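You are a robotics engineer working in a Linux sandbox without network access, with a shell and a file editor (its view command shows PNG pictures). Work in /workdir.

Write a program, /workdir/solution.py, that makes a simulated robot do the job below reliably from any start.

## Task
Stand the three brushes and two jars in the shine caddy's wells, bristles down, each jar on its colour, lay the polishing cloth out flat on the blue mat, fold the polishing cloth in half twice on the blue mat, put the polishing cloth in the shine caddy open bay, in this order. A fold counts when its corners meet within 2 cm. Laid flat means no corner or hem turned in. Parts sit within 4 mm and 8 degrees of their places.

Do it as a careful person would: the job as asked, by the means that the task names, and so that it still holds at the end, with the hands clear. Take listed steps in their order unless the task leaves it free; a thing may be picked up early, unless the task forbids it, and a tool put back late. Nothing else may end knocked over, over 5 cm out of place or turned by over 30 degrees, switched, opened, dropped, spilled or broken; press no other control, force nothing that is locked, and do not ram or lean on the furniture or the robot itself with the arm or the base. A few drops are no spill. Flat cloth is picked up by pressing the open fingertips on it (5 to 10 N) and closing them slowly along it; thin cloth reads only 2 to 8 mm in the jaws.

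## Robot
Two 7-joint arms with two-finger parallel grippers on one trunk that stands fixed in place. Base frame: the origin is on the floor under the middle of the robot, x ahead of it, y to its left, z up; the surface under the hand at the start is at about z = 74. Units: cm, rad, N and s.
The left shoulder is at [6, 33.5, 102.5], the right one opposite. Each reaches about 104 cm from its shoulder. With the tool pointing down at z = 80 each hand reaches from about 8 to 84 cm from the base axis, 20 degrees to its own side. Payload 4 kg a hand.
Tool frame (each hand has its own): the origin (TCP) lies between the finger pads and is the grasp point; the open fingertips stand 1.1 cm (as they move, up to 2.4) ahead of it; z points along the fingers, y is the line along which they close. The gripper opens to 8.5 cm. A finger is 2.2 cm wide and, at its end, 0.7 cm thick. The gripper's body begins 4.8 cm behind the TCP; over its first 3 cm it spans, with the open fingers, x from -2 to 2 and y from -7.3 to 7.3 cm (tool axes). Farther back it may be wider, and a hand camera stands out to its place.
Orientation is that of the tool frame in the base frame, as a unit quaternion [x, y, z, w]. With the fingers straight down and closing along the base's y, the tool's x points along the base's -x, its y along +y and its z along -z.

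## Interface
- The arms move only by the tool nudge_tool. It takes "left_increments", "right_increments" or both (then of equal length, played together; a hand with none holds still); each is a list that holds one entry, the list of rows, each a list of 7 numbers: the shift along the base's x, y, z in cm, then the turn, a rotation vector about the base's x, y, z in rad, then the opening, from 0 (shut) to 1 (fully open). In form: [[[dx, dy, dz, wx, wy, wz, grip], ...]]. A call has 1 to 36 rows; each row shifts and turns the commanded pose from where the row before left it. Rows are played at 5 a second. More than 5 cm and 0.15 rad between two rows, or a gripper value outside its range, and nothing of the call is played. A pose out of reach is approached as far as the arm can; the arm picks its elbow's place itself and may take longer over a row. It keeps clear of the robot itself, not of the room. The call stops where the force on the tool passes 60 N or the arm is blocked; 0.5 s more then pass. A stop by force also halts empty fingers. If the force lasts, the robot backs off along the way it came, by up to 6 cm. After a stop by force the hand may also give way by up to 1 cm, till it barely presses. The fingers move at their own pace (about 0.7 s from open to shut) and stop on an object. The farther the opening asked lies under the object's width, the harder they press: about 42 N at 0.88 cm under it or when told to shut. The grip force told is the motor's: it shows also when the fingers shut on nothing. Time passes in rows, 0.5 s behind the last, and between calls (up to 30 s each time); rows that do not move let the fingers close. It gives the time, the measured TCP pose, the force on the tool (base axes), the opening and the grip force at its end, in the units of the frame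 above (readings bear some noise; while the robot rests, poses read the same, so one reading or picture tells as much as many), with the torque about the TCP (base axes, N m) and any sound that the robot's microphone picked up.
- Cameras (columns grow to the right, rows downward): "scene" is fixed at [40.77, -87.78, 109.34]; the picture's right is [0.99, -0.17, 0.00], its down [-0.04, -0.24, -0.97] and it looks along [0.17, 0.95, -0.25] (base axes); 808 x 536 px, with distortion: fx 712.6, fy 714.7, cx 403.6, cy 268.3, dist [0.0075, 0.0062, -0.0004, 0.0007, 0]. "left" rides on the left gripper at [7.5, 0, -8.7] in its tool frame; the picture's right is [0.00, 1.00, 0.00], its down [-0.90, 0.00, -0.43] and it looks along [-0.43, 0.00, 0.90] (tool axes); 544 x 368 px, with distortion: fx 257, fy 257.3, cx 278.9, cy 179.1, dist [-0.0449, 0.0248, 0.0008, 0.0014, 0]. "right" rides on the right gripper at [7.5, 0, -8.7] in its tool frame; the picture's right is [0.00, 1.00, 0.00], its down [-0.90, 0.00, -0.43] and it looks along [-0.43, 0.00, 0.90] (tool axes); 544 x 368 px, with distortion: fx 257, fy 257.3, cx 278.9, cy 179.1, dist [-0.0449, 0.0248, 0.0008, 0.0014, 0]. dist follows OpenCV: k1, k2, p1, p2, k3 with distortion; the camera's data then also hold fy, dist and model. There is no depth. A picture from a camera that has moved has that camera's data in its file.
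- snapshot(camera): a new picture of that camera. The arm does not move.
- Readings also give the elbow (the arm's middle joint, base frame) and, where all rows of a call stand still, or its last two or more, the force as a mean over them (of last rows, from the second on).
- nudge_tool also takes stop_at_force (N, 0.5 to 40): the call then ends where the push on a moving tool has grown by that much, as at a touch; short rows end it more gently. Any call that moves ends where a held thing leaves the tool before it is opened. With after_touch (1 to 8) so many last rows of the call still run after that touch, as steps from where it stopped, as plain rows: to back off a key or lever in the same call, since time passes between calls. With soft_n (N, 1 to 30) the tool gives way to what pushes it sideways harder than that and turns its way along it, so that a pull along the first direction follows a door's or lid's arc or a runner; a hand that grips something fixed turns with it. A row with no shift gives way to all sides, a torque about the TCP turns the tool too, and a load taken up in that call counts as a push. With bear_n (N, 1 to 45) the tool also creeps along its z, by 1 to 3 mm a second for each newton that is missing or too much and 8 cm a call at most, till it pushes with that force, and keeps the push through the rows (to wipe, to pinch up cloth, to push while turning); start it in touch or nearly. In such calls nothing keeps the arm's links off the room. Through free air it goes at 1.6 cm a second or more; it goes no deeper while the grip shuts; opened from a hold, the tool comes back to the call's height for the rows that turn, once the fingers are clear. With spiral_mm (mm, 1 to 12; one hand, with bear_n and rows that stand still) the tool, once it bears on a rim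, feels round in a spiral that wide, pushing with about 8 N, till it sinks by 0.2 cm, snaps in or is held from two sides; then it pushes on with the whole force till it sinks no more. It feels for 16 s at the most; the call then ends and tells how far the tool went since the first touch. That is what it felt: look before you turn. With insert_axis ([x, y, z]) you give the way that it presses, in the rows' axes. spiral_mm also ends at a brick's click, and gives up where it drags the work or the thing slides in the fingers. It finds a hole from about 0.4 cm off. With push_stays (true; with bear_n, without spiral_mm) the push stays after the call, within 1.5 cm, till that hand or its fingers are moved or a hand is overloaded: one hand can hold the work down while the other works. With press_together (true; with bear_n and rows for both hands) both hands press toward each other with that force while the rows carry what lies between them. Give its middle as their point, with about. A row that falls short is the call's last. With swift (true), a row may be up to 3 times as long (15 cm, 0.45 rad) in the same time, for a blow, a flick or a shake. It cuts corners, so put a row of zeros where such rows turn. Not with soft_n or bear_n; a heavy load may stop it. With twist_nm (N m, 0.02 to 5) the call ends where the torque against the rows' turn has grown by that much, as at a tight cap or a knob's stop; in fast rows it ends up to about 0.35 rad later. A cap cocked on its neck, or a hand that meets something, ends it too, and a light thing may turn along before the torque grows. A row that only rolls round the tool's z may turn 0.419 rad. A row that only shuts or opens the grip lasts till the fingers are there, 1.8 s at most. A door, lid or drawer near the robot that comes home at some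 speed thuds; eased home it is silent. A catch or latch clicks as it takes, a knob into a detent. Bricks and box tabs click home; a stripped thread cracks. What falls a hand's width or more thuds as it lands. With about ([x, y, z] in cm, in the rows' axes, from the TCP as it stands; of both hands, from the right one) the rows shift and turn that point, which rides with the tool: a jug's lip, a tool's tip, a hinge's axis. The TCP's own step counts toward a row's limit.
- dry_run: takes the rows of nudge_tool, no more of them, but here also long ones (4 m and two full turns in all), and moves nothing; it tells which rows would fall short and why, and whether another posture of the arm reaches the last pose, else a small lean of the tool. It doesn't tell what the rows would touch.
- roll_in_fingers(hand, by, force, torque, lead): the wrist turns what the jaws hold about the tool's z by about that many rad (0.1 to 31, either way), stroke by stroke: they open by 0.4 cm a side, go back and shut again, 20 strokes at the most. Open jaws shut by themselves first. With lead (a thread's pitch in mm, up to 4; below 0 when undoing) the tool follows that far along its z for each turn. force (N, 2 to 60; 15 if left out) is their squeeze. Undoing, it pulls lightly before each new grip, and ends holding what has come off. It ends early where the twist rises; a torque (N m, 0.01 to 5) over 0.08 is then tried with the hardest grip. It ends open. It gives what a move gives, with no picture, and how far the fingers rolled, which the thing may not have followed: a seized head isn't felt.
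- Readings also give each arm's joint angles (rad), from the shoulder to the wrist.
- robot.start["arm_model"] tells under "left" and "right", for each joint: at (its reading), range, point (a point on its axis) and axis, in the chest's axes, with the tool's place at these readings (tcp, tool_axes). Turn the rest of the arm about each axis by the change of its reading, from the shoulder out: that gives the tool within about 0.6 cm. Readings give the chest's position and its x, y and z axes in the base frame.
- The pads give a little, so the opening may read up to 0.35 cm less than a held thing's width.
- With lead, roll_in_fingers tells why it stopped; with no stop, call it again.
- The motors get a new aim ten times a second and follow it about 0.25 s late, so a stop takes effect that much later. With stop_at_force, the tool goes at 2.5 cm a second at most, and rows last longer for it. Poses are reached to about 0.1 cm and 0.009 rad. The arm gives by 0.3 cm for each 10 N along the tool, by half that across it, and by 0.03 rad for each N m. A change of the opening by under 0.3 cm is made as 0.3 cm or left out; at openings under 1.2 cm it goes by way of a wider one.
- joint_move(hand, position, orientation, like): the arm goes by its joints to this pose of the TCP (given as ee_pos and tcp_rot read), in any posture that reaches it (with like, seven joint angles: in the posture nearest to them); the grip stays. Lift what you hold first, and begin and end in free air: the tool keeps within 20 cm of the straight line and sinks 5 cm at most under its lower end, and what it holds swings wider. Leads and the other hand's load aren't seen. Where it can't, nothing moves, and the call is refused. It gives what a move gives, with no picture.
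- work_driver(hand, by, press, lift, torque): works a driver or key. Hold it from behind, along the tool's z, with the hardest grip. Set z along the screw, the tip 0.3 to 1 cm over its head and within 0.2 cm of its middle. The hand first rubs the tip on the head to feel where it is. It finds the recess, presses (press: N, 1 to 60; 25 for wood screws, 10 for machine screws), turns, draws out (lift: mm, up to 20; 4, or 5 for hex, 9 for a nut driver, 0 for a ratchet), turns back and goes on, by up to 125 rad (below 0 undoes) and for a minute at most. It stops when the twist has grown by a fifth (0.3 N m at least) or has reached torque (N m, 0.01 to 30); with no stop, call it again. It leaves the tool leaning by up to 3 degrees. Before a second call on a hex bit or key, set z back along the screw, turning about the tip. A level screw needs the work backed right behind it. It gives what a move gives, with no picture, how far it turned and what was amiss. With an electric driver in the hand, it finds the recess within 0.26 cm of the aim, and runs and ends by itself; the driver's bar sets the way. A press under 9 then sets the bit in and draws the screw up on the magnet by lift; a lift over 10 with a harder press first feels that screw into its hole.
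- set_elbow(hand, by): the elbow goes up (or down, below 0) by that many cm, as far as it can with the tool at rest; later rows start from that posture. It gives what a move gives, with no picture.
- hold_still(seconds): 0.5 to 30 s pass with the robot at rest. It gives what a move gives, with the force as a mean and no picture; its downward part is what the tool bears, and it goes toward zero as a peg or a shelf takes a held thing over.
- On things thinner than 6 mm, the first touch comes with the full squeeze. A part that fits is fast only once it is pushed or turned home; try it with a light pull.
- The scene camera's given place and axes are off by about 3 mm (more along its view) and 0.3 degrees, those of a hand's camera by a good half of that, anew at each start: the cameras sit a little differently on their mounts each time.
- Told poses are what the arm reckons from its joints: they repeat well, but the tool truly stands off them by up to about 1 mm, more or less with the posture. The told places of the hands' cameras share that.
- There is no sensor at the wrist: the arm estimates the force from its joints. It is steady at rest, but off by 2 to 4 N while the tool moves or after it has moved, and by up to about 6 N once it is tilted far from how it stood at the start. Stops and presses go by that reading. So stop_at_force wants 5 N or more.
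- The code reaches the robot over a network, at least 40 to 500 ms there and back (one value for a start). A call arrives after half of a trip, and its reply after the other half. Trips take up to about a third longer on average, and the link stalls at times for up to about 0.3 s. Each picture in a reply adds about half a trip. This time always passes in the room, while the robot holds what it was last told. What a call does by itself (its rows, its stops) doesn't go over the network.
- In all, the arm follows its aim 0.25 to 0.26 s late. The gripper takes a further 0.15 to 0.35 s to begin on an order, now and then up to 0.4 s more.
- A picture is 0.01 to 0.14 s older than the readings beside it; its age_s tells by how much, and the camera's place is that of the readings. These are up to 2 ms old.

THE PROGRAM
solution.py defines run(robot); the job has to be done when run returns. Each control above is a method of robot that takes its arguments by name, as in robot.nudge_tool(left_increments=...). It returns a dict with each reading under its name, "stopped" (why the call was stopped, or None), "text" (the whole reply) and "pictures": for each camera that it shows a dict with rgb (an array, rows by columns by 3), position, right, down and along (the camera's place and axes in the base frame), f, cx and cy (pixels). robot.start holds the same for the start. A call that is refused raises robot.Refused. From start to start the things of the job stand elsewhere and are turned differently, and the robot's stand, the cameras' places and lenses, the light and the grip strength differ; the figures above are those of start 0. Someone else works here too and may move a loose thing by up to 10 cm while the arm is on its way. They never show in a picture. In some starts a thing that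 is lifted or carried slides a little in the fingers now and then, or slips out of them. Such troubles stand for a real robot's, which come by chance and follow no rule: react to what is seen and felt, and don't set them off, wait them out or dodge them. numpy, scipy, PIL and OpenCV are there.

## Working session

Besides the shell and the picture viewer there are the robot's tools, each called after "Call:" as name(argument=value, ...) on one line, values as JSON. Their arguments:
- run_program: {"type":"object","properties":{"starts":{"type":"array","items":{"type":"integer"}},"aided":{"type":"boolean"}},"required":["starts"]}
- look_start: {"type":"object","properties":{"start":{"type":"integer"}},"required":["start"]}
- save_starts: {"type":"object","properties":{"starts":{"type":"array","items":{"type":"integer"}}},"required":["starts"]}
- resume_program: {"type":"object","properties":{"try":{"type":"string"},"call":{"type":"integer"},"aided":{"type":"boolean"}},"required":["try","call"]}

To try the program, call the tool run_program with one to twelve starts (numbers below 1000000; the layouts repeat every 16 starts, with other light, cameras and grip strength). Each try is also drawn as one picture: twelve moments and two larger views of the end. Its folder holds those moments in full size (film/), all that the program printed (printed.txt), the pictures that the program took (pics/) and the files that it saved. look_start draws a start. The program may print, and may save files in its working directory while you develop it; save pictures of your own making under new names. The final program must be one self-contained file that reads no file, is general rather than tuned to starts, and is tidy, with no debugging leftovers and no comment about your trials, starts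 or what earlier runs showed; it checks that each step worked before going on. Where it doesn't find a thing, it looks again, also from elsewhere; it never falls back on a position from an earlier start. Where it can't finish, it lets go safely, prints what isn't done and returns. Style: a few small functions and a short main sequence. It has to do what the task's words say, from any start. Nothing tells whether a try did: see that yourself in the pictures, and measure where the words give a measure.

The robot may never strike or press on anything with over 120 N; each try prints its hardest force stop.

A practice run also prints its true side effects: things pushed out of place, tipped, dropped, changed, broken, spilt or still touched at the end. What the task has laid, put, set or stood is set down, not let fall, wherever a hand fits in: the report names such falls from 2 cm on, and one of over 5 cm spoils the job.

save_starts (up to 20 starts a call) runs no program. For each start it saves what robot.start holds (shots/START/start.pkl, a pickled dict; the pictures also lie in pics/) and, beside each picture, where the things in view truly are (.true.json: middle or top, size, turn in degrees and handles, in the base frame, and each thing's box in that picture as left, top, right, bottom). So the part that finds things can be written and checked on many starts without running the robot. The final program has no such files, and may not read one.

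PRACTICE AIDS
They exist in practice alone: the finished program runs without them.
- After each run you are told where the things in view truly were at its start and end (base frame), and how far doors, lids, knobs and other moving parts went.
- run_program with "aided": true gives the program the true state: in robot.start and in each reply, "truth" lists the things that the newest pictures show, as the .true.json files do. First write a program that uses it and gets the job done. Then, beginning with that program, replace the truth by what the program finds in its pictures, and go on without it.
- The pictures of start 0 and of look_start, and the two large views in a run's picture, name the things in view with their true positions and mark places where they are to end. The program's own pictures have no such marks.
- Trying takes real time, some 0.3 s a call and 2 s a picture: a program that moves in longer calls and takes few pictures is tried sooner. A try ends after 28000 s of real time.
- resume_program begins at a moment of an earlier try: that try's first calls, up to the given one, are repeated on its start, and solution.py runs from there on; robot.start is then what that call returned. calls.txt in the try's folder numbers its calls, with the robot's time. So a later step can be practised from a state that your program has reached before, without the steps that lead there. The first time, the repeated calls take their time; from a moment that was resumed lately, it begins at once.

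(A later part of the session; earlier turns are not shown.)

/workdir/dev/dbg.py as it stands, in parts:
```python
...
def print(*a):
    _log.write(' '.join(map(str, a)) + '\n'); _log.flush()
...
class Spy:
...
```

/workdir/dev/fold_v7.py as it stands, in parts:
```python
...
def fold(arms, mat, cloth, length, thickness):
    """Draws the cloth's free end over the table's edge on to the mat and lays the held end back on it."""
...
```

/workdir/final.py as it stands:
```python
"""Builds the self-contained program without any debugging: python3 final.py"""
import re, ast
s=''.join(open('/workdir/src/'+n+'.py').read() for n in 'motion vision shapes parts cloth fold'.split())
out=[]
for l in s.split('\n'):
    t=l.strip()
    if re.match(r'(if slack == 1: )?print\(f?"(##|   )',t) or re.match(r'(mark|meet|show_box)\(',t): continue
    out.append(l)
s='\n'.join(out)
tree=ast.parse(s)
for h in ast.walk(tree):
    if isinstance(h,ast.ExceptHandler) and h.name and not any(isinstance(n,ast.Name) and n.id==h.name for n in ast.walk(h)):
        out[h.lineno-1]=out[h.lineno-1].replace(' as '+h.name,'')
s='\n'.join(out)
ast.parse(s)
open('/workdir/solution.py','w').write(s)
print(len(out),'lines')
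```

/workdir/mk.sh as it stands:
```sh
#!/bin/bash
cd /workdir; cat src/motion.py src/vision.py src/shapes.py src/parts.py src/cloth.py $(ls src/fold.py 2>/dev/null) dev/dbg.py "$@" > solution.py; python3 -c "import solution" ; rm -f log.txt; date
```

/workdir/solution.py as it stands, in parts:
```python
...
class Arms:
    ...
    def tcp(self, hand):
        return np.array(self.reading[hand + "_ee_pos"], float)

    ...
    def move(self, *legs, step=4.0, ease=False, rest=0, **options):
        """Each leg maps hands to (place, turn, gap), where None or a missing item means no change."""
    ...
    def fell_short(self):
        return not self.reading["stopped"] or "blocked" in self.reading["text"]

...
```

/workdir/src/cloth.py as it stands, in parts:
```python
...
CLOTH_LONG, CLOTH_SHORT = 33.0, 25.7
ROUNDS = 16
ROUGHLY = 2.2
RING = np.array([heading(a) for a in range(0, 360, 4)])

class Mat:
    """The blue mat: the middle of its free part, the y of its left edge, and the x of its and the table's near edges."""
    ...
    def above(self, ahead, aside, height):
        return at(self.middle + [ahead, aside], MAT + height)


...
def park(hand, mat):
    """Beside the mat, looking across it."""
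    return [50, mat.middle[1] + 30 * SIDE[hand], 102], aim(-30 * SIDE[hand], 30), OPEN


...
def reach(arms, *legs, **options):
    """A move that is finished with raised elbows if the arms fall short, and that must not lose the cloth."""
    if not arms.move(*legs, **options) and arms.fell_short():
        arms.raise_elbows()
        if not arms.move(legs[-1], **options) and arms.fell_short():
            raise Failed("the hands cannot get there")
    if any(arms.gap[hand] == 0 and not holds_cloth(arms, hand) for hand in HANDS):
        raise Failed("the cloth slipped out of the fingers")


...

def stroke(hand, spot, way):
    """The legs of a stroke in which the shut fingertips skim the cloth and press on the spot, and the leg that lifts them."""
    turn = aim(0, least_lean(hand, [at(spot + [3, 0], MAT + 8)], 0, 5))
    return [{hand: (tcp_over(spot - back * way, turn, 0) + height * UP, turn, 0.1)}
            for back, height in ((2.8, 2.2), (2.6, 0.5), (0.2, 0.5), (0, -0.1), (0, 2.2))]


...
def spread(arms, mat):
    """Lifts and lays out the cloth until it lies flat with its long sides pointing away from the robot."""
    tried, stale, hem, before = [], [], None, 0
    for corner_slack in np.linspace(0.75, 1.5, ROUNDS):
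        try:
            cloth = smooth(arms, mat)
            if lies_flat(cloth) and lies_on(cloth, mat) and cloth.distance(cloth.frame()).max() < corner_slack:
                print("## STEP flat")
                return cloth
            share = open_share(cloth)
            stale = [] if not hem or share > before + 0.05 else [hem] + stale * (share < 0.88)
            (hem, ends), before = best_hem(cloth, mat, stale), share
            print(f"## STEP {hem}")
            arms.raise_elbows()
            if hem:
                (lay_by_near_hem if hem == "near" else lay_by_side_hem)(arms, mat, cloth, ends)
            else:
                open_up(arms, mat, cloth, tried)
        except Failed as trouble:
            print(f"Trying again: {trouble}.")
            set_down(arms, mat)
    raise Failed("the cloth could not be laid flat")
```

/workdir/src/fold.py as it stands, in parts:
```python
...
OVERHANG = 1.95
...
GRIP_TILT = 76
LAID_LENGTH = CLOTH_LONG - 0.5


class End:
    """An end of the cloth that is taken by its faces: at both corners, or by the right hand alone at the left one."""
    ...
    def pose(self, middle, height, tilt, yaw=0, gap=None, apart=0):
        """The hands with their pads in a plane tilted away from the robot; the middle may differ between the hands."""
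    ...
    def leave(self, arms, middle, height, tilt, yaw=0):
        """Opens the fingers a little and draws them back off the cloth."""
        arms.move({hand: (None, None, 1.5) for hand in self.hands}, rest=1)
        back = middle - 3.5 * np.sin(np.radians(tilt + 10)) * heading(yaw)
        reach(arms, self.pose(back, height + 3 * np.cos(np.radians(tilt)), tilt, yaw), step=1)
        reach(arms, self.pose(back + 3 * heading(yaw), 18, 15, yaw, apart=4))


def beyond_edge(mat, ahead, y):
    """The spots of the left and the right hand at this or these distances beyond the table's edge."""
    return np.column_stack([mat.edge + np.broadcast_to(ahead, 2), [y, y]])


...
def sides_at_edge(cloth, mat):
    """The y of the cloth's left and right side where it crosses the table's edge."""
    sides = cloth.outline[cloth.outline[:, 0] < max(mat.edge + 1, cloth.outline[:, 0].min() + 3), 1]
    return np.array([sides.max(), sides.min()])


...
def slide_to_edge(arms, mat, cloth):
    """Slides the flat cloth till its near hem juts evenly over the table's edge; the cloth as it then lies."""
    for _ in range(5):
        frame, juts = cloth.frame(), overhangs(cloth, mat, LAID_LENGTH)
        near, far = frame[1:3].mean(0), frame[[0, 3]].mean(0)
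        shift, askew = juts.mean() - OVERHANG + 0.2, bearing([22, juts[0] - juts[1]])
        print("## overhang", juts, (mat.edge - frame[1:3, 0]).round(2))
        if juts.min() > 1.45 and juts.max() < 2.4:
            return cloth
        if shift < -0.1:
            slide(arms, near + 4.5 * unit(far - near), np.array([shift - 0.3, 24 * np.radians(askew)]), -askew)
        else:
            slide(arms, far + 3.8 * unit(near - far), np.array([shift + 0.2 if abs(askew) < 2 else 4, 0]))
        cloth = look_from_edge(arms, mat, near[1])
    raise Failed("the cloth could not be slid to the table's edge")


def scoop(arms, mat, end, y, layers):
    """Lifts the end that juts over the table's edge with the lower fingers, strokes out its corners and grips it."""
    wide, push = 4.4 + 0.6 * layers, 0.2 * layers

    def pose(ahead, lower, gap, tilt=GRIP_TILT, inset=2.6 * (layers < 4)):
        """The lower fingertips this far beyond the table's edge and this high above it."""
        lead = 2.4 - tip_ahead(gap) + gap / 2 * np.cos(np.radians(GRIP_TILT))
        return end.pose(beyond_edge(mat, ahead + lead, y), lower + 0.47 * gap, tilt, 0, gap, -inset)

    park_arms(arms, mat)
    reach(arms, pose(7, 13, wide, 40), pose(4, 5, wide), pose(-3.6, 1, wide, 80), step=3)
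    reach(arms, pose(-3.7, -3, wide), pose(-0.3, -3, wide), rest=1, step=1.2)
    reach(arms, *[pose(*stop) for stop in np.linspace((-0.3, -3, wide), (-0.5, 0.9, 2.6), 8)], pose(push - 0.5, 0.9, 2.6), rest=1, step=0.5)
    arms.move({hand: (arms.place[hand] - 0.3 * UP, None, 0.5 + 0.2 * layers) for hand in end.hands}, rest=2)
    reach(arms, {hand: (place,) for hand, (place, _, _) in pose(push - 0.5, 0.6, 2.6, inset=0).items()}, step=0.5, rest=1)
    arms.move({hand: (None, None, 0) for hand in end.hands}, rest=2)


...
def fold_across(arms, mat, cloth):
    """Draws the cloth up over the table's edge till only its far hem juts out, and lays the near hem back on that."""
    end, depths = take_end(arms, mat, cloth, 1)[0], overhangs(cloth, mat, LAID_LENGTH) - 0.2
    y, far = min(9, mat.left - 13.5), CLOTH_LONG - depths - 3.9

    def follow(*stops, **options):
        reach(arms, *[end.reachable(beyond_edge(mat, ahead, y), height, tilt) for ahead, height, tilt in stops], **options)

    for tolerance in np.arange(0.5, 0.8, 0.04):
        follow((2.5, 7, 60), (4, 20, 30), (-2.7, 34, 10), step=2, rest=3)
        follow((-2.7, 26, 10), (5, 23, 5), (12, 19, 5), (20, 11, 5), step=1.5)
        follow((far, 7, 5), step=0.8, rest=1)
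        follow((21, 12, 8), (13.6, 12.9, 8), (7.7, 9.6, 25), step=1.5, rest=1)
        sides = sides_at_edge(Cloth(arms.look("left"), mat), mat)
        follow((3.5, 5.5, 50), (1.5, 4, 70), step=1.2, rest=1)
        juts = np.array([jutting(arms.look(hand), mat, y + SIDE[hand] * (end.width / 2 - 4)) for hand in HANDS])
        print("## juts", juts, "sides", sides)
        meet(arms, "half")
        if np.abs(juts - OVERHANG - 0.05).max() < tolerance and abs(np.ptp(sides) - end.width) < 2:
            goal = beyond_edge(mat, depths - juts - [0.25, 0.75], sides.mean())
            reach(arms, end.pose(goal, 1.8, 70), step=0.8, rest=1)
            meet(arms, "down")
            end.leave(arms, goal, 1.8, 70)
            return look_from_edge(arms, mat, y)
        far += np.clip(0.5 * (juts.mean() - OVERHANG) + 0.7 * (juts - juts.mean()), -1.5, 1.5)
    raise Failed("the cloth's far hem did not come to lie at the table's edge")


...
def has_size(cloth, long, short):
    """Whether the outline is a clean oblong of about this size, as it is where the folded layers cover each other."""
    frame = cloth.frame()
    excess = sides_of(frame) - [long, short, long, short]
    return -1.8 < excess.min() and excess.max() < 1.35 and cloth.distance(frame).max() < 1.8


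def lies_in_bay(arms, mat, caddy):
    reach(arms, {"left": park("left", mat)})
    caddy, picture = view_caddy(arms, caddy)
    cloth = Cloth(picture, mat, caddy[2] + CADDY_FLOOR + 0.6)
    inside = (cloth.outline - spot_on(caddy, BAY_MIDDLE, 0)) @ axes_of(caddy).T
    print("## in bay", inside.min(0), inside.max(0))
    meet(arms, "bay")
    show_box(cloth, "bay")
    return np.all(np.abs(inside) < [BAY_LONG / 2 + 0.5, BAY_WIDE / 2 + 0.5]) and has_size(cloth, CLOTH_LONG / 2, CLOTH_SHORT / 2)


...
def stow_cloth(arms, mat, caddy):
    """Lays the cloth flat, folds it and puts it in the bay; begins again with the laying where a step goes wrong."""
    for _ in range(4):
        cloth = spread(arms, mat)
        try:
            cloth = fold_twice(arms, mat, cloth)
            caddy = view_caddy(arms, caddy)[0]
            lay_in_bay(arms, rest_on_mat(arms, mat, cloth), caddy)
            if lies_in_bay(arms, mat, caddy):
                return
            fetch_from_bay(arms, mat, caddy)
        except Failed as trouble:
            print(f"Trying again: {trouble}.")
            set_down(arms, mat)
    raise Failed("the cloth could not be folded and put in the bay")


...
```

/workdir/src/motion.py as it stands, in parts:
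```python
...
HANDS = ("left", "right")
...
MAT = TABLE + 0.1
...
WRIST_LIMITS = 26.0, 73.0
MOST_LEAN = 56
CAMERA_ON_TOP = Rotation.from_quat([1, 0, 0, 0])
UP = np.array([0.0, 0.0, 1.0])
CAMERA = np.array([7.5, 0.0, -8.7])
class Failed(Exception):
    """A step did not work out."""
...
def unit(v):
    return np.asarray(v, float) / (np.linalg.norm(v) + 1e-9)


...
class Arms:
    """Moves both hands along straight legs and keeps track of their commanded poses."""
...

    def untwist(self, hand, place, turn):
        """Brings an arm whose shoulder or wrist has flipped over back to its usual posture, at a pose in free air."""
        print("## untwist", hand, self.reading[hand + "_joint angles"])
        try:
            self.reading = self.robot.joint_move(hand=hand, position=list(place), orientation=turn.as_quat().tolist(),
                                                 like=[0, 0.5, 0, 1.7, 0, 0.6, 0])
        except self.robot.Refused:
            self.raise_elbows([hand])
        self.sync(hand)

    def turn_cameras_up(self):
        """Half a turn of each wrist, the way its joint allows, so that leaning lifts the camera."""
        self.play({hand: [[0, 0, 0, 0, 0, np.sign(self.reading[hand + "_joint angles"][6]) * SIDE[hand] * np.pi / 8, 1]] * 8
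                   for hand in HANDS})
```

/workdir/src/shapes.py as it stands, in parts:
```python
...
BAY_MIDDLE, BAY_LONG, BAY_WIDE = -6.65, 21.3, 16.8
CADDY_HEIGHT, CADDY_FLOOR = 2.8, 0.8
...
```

```bash
cd /workdir; for n in motion cloth fold; do cp src/$n.py dev/${n}_v14.py; done
python3 - <<'E'
def sub(f,*pairs):
    s=open(f).read()
    for a,b in pairs:
        assert s.count(a)==1,(f,a,s.count(a)); s=s.replace(a,b)
    open(f,'w').write(s)
sub('src/motion.py',
('''    def untwist(self, hand, place, turn):
        """Brings an arm whose shoulder or wrist has flipped over back to its usual posture, at a pose in free air."""''',
'''    def untwist(self, hand, place, turn, posture=USUAL_POSTURE):
        """Goes by the joints to a pose in free air, so that neither shoulder nor wrist is flipped over there."""'''),
('''orientation=turn.as_quat().tolist(),
                                                 like=[0, 0.5, 0, 1.7, 0, 0.6, 0])''','''orientation=turn.as_quat().tolist(), like=posture)'''),
('MOST_LEAN = 56\n','MOST_LEAN = 56\nUSUAL_POSTURE = [0, 0.5, 0, 1.7, 0, 0.6, 0]\n'))
sub('src/cloth.py',
('def stroke(hand, spot, way):','def stroke(hand, spot, way, level=0):'),
('turn, 0) + height * UP, turn, 0.1)}','turn, 0) + (level + height) * UP, turn, 0.1)}'))
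sub('src/fold.py',
('LAID_LENGTH = CLOTH_LONG - 0.5\n','LAID_LENGTH = CLOTH_LONG - 0.5\nREACHING_ACROSS = [1.8, 1.2, 0.6, 1.9, -1.1, -0.8, 1.1]\n'),
('''    reach(arms, pose(7, 13, wide, 40), pose(4, 5, wide), pose(-3.6, 1, wide, 80), step=3)
''','''    above = pose(7, 13, wide, 40) if end.hands == HANDS else pose(4, 15, wide)
    if end.hands != HANDS:
        arms.untwist("right", *above["right"][:2], REACHING_ACROSS)
    reach(arms, above, pose(4, 5, wide), pose(-3.6, 1, wide, 80), step=3)
'''),
('0.5 * (juts.mean() - OVERHANG)','0.36 * (juts.mean() - OVERHANG)'),
('''        if juts.min() > 1.45 and juts.max() < 2.4:
            return cloth
''','''        if juts.min() > 1.45 and juts.max() < 2.4:
            if np.ptp(sides_at_edge(cloth, mat)) < CLOTH_SHORT - 1:
                raise Failed("a corner of the cloth has turned in")
            return cloth
'''),
('''def lies_in_bay(arms, mat, caddy):
    reach(arms, {"left": park("left", mat)})
    caddy, picture''','''def packet_in_bay(arms, mat, caddy):
    """The cloth if it lies folded in the bay, else None."""
    reach(arms, {"left": park("left", mat)})
    caddy, picture'''),
('''    return np.all(np.abs(inside) < [BAY_LONG / 2 + 0.5, BAY_WIDE / 2 + 0.5]) and has_size(cloth, CLOTH_LONG / 2, CLOTH_SHORT / 2)
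''','''    fits = np.all(np.abs(inside) < [BAY_LONG / 2 + 0.5, BAY_WIDE / 2 + 0.5])
    return cloth if fits and has_size(cloth, CLOTH_LONG / 2, CLOTH_SHORT / 2) else None


def settle_in_bay(arms, mat, caddy):
    """Strokes down the folded cloth's loose corners; True if it lies folded in the bay before and after."""
    cloth = packet_in_bay(arms, mat, caddy)
    if not cloth:
        return False
    frame = cloth.frame()
    way = unit(frame[2] - frame[0])
    legs = stroke("right", frame[2] - 1.5 * way, 1.4 * way, caddy[2] + CADDY_FLOOR + 0.7 - MAT)
    place, turn, gap = legs[0]["right"]
    reach(arms, {"right": (place + 8 * UP, turn, gap)}, rest=2)
    reach(arms, *legs, {"right": (legs[-1]["right"][0] + 6 * UP,)}, step=0.8)
    return packet_in_bay(arms, mat, caddy) is not None
'''),
('if lies_in_bay(arms, mat, caddy):','if settle_in_bay(arms, mat, caddy):'))
E
cat > dev/x1.py <<'E'

def run(robot):
    arms = Arms(Spy(robot)); arms.turn_cameras_up()
    mat = Mat([70.8, 8], 26, 52.6, 48.75)
    for y in (9.2, 6.0):
        end = End(25.8, ("right",))
        scoop(arms, mat, end, y, 2)
        end.leave(arms, beyond_edge(mat, 0.4, y), 2.2, GRIP_TILT)
    print('## done')
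E
./mk.sh dev/x1.py; grep -n -A8 'def look_down' src/*.py
```

```text
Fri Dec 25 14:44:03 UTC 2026
src/parts.py:13:def look_down(arms, spot, z, yaw=0, lean=25, gap=OPEN):
src/parts.py-14-    """A picture by the right hand from straight above the spot."""
src/parts.py-15-    turn = aim(yaw, lean)
src/parts.py-16-    arms.move({"right": (at(arms.place["right"], max(arms.place["right"][2], HOVER)),)},
src/parts.py-17-              {"right": (at(spot[:2] - turn.apply(CAMERA)[:2], z), turn, gap)}, rest=1)
src/parts.py-18-    return arms.look("right")
src/parts.py-19-
src/parts.py-20-
src/parts.py-21-def view_caddy(arms, near=None):
```

Call:
run_program(starts=[4])

```text
start 4: the program crashed; ended at 44 s after 16 calls; force stops 0; side effects: none; picture: runs/110_start4/film.png
truly, at the start (base frame, cm): black cream jar middle [65.2, -13.6, 76.9], turned 0.0 degrees; brown cream jar middle [57.4, -13.6, 76.9], turned 0.0 degrees; dauber brush middle [71.8, -13.3, 78.7], turned -90.0 degrees; dauber brush middle [71.8, -21.3, 78.7], turned -90.0 degrees; shine brush middle [61.2, -21.3, 76.8], turned 0.0 degrees; polishing cloth middle [77.2, 4.6, 76.1], its own corners [[70.2, 12.6, 77.3], [68.8, 5.5, 74.2], [83.0, 1.4, 74.2], [86.7, 10.8, 76.1]], 25% lying open; blue mat top [70.8, 13.0, 74.1], turned -90.0 degrees; shine caddy open bay top [64.3, -17.3, 74.8], turned 0.0 degrees; thumb nut middle [55.8, -31.2, 74.7], turned -90.0 degrees; spacer middle [55.8, -36.8, 75.7], turned -90.0 degrees; thumb nut middle [62.0, -31.2, 74.7], turned -90.0 degrees; spacer middle [62.0, -36.8, 75.7], turned -90.0 degrees; thumb nut middle [68.2, -31.2, 74.7], turned -90.0 degrees; spacer middle [68.2, -36.8, 75.7], turned -90.0 degrees; sole brush middle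 [56.3, -46.5, 76.0], turned -88.0 degrees; sole brush middle [62.5, -46.5, 76.0], turned -91.0 degrees
truly, at the end (base frame, cm): black cream jar middle [65.2, -13.6, 76.9], turned 0.0 degrees; brown cream jar middle [57.4, -13.6, 76.9], turned 0.0 degrees; dauber brush middle [71.8, -13.3, 78.7], turned -90.0 degrees; dauber brush middle [71.8, -21.3, 78.7], turned -90.0 degrees; shine brush middle [61.2, -21.3, 76.8], turned 0.0 degrees; polishing cloth middle [77.2, 4.6, 76.1], its own corners [[70.2, 12.6, 77.3], [68.8, 5.5, 74.2], [83.0, 1.4, 74.2], [86.7, 10.8, 76.1]], 25% lying open; blue mat top [70.8, 13.0, 74.1], turned -90.0 degrees; shine caddy open bay top [64.3, -17.3, 74.8], turned 0.0 degrees; navy cream jar middle [57.3, 36.3, 76.1], turned -90.0 degrees; suede brush middle [68.3, 36.3, 76.0], turned -2.0 degrees; brown carton right bottom flap middle [58.3, 50.5, 74.5], turned to -0.0 degrees (shut 90.0, open 0.0); brown carton back bottom flap middle [57.9, 54.0, 75.2], turned to 0.0 degrees (shut 90.0, open 0.0); brown carton right wall middle [67.3, 50.5, 74.5], turned to 2.0 degrees (shut 90.0, open 0.0); brown carton back wall middle [67.3, 54.0, 75.2], turned to 178.0 degrees (shut 90.0, open 0.0); brown carton right top flap middle [76.3, 50.5, 74.5], turned to -0.0 degrees (shut 90.0, open 0.0); lace box middle [81.0, 36.3, 75.3], turned 2.0 degrees
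truly, parts that move: brown carton right bottom flap turns from 90 (shut) to 0 (open) degrees: -0 at the start, -0 to -0 on the way, -0 at the end; brown carton back bottom flap turns from 90 (shut) to 0 (open) degrees: 0 at the start, 0 to 0 on the way, 0 at the end; brown carton right wall turns from 90 (shut) to 0 (open) degrees: 2 at the start, 2 to 2 on the way, 2 at the end; brown carton back wall turns from 90 (shut) to 0 (open) degrees: 178 at the start, 178 to 178 on the way, 178 at the end; brown carton back top flap turns from 90 (shut) to 0 (open) degrees: 0 at the start, 0 to 0 on the way, 0 at the end; brown carton right top flap turns from 90 (shut) to 0 (open) degrees: -0 at the start, -0 to -0 on the way, -0 at the end
Traceback (most recent call last):
  File "solution.py", line 1624, in run
    end.leave(arms, beyond_edge(mat, 0.4, y), 2.2, GRIP_TILT)
    ~~~~~~~~~^^^^^^^^^^^^^^^^^^^^^^^^^^^^^^^^^^^^^^^^^^^^^^^^
  File "solution.py", line 1255, in leave
    reach(arms, self.pose(back + 3 * heading(yaw), 18, 15, yaw, apart=4))
    ~~~~~^^^^^^^^^^^^^^^^^^^^^^^^^^^^^^^^^^^^^^^^^^^^^^^^^^^^^^^^^^^^^^^^
  File "solution.py", line 859, in reach
    raise Failed("the hands cannot get there")
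<run_path>.Failed: the hands cannot get there
```

```bash
cd /workdir; sed -E 's/f=\[[^]]*\] //g' runs/110_start4/log.txt | cut -c1-330
```

```text
[1] t=3.4/2 l p=[42.92, 16.42, 108.32] a=[0, 0, 0] gap=8.53 e=[12, 13, 139] q=[1.4, 0.5, 1.5, 1.5, -0.5, 1.6, 0.1] r p=[55.48, -29.26, 98.88] a=[0, 0, 0] gap=8.53 e=[29, -12, 131] q=[0.8, 0.8, 1.4, 1.4, -0.8, 1.6, 0.6]
[2] t=5.9/4 l p=[49.98, 38.0, 101.95] a=[-30, 30, 0] gap=8.53 e=[14, 30, 144] q=[0.5, 0.2, 1.0, 2.0, -0.8, 0.9, 1.5] r p=[49.95, -21.97, 102.01] a=[30, 30, 0] gap=8.53 e=[10, -18, 142] q=[1.4, 0.4, 1.6, 2.0, -0.9, 0.9, 1.2]
## untwist right [1.37, 0.365, 1.641, 2.039, -0.941, 0.918, 1.246]
[3] t=12.4/9
## untwist right [-0.34, 0.106, -0.489, 1.997, -0.253, 0.578, 0.567]
[4] t=18.6/14
[5] t=21.1/16 r p=[43.77, 17.08, 78.15] a=[89, 21, -80] gap=5.64 e=[-1, 8, 110] q=[1.8, 1.4, 0.6, 1.9, -1.1, -0.9, 1.2]
[6] t=23.6/17 r p=[47.11, 17.05, 74.34] a=[90, 20, -76] gap=5.64 e=[3, 9, 108] q=[1.7, 1.4, 0.6, 1.8, -1.0, -0.9, 1.1]
[7] t=26.4/19 r p=[46.49, 17.07, 76.87] a=[90, 20, -76] gap=2.6 e=[2, 8, 111] q=[1.7, 1.4, 0.6, 1.9, -1.0, -0.9, 1.2]
[8] t=27.7/21 r p=[46.48, 17.05, 76.59] a=[90, 20, -76] gap=0.81 e=[2, 8, 110] q=[1.7, 1.4, 0.6, 1.9, -1.0, -0.9, 1.2]
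[9] t=30.0/22 r p=[46.48, 19.64, 76.58] a=[90, 20, -76] gap=0.81 e=[2, 8, 110] q=[1.7, 1.4, 0.6, 1.8, -1.1, -0.8, 1.3]
[10] t=31.8/23 r p=[46.49, 19.62, 76.6] a=[90, 20, -76] gap=0.0 e=[2, 8, 110] q=[1.7, 1.4, 0.6, 1.8, -1.1, -0.8, 1.3]
[11] t=33.4/26 r p=[46.49, 19.63, 76.6] a=[90, 20, -76] gap=1.48 e=[2, 8, 110] q=[1.7, 1.4, 0.6, 1.8, -1.1, -0.8, 1.3]
[12] t=35.1/27 r p=[43.09, 19.61, 77.71] a=[90, 20, -76] gap=1.48 e=[-1, 8, 112] q=[1.8, 1.3, 0.6, 1.8, -1.2, -0.8, 1.3]
[13] t=40.1/30 r p=[47.7, 23.48, 93.92] a=[90, 21, -18] gap=1.48 e=[42, -18, 118] q=[0.4, 1.2, -1.5, 1.3, -1.6, -1.3, 3.1]
   !! ['right hand out of reach, approached as far as the arm can: row 8 (row 8: joint 7 at its end (1 is at the shoulder); shor']
[14] t=41.2/31
   !! ['left hand out of reach, approached as far as the arm can: row 1']
[15] t=42.4/32
   !! ['right hand out of reach, approached as far as the arm can: row 1']
[16] t=43.4/33 r p=[47.7, 23.47, 93.86] a=[90, 20, -18] gap=1.48 e=[42, -18, 118] q=[0.4, 1.2, -1.5, 1.3, -1.6, -1.3, 3.1]
   !! ['right hand out of reach, approached as far as the arm can: row 1 (row 1: joint 7 at its end (1 is at the shoulder); shor']
```

```bash
cd /workdir; python3 - <<'E'
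def sub(f,*pairs):
    s=open(f).read()
    for a,b in pairs:
        assert s.count(a)==1,(f,a,s.count(a)); s=s.replace(a,b)
    open(f,'w').write(s)
sub('src/cloth.py',
('''        if not arms.move(legs[-1], **options) and arms.fell_short():
            raise Failed''','''        short = not arms.move(legs[-1], **options) and arms.fell_short()
        if short and any(np.linalg.norm(pose[0] - arms.tcp(hand)) > 1 for hand, pose in legs[-1].items()):
            raise Failed'''),
('ROUNDS = 16\n','ROUNDS = 16\nPATIENCE_S = 2500\n'),
('''    for corner_slack in np.linspace(0.75, 1.5, ROUNDS):
        try:
''','''    for corner_slack in np.linspace(0.75, 1.5, ROUNDS):
        if arms.reading["time_s"] > PATIENCE_S:
            break
        try:
'''))
E
python3 final.py; python3 - <<'E'
import ast,re,collections
s=open('/workdir/solution.py').read(); t=ast.parse(s)
names=collections.Counter(re.findall(r'[A-Za-z_]\w*',s))
print('once:',[n.name for n in ast.walk(t) if isinstance(n,(ast.FunctionDef,ast.ClassDef)) and names[n.name]<2],[x.id for n in t.body if isinstance(n,ast.Assign) for x in ast.walk(n.targets[0]) if isinstance(x,ast.Name) and names[x.id]<2])
for f in ast.walk(t):
    if isinstance(f,ast.FunctionDef):
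        st={n.id for n in ast.walk(f) if isinstance(n,ast.Name) and isinstance(n.ctx,ast.Store)}|{a.arg for a in f.args.args}
        ld={n.id for n in ast.walk(f) if isinstance(n,ast.Name) and isinstance(n.ctx,ast.Load)}
        if st-ld-{'_','self'}: print(f.name,st-ld-{'_','self'})
import builtins
defined=set(dir(builtins))|{n.id for n in ast.walk(t) if isinstance(n,ast.Name) and isinstance(n.ctx,ast.Store)}|{n.name for n in ast.walk(t) if isinstance(n,(ast.FunctionDef,ast.ClassDef,ast.ExceptHandler))}|{n.arg for n in ast.walk(t) if isinstance(n,ast.arg)}|{(a.asname or a.name) for n in ast.walk(t) if isinstance(n,(ast.Import,ast.ImportFrom)) for a in n.names}
print('undefined',{n.id for n in ast.walk(t) if isinstance(n,ast.Name)}-defined)
E
grep -n 'print(' solution.py; grep -n 'reach(arms' solution.py | grep -n 'None' ; sed -n '/^# -.* pictures\|^# -.*vision/,$p' solution.py | head -0; grep -n '^# ---' solution.py
```

```text
1493 lines
once: ['run'] []
undefined set()
655:            print(f"Trying again: {trouble}.")
1179:            print(f"Trying again: {trouble}.")
1461:            print(f"Trying again: {trouble}.")
1490:        print(f"Stopped: {trouble}. Not done: {'; '.join(left_to_do)}.")
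28:# ---------------------------------------------------------------- geometry
106:# ---------------------------------------------------------------- arms
201:# ---------------------------------------------------------------- pictures
268:# ---------------------------------------------------------------- finding rigid things by their edges
415:# ---------------------------------------------------------------- standing the parts in the caddy
668:# ---------------------------------------------------------------- seeing the cloth
837:# ---------------------------------------------------------------- handling the cloth
974:# ---------------------------------------------------------------- laying the cloth out
1184:# ---------------------------------------------------------------- folding the cloth and putting it away
1466:# ---------------------------------------------------------------- the job
```

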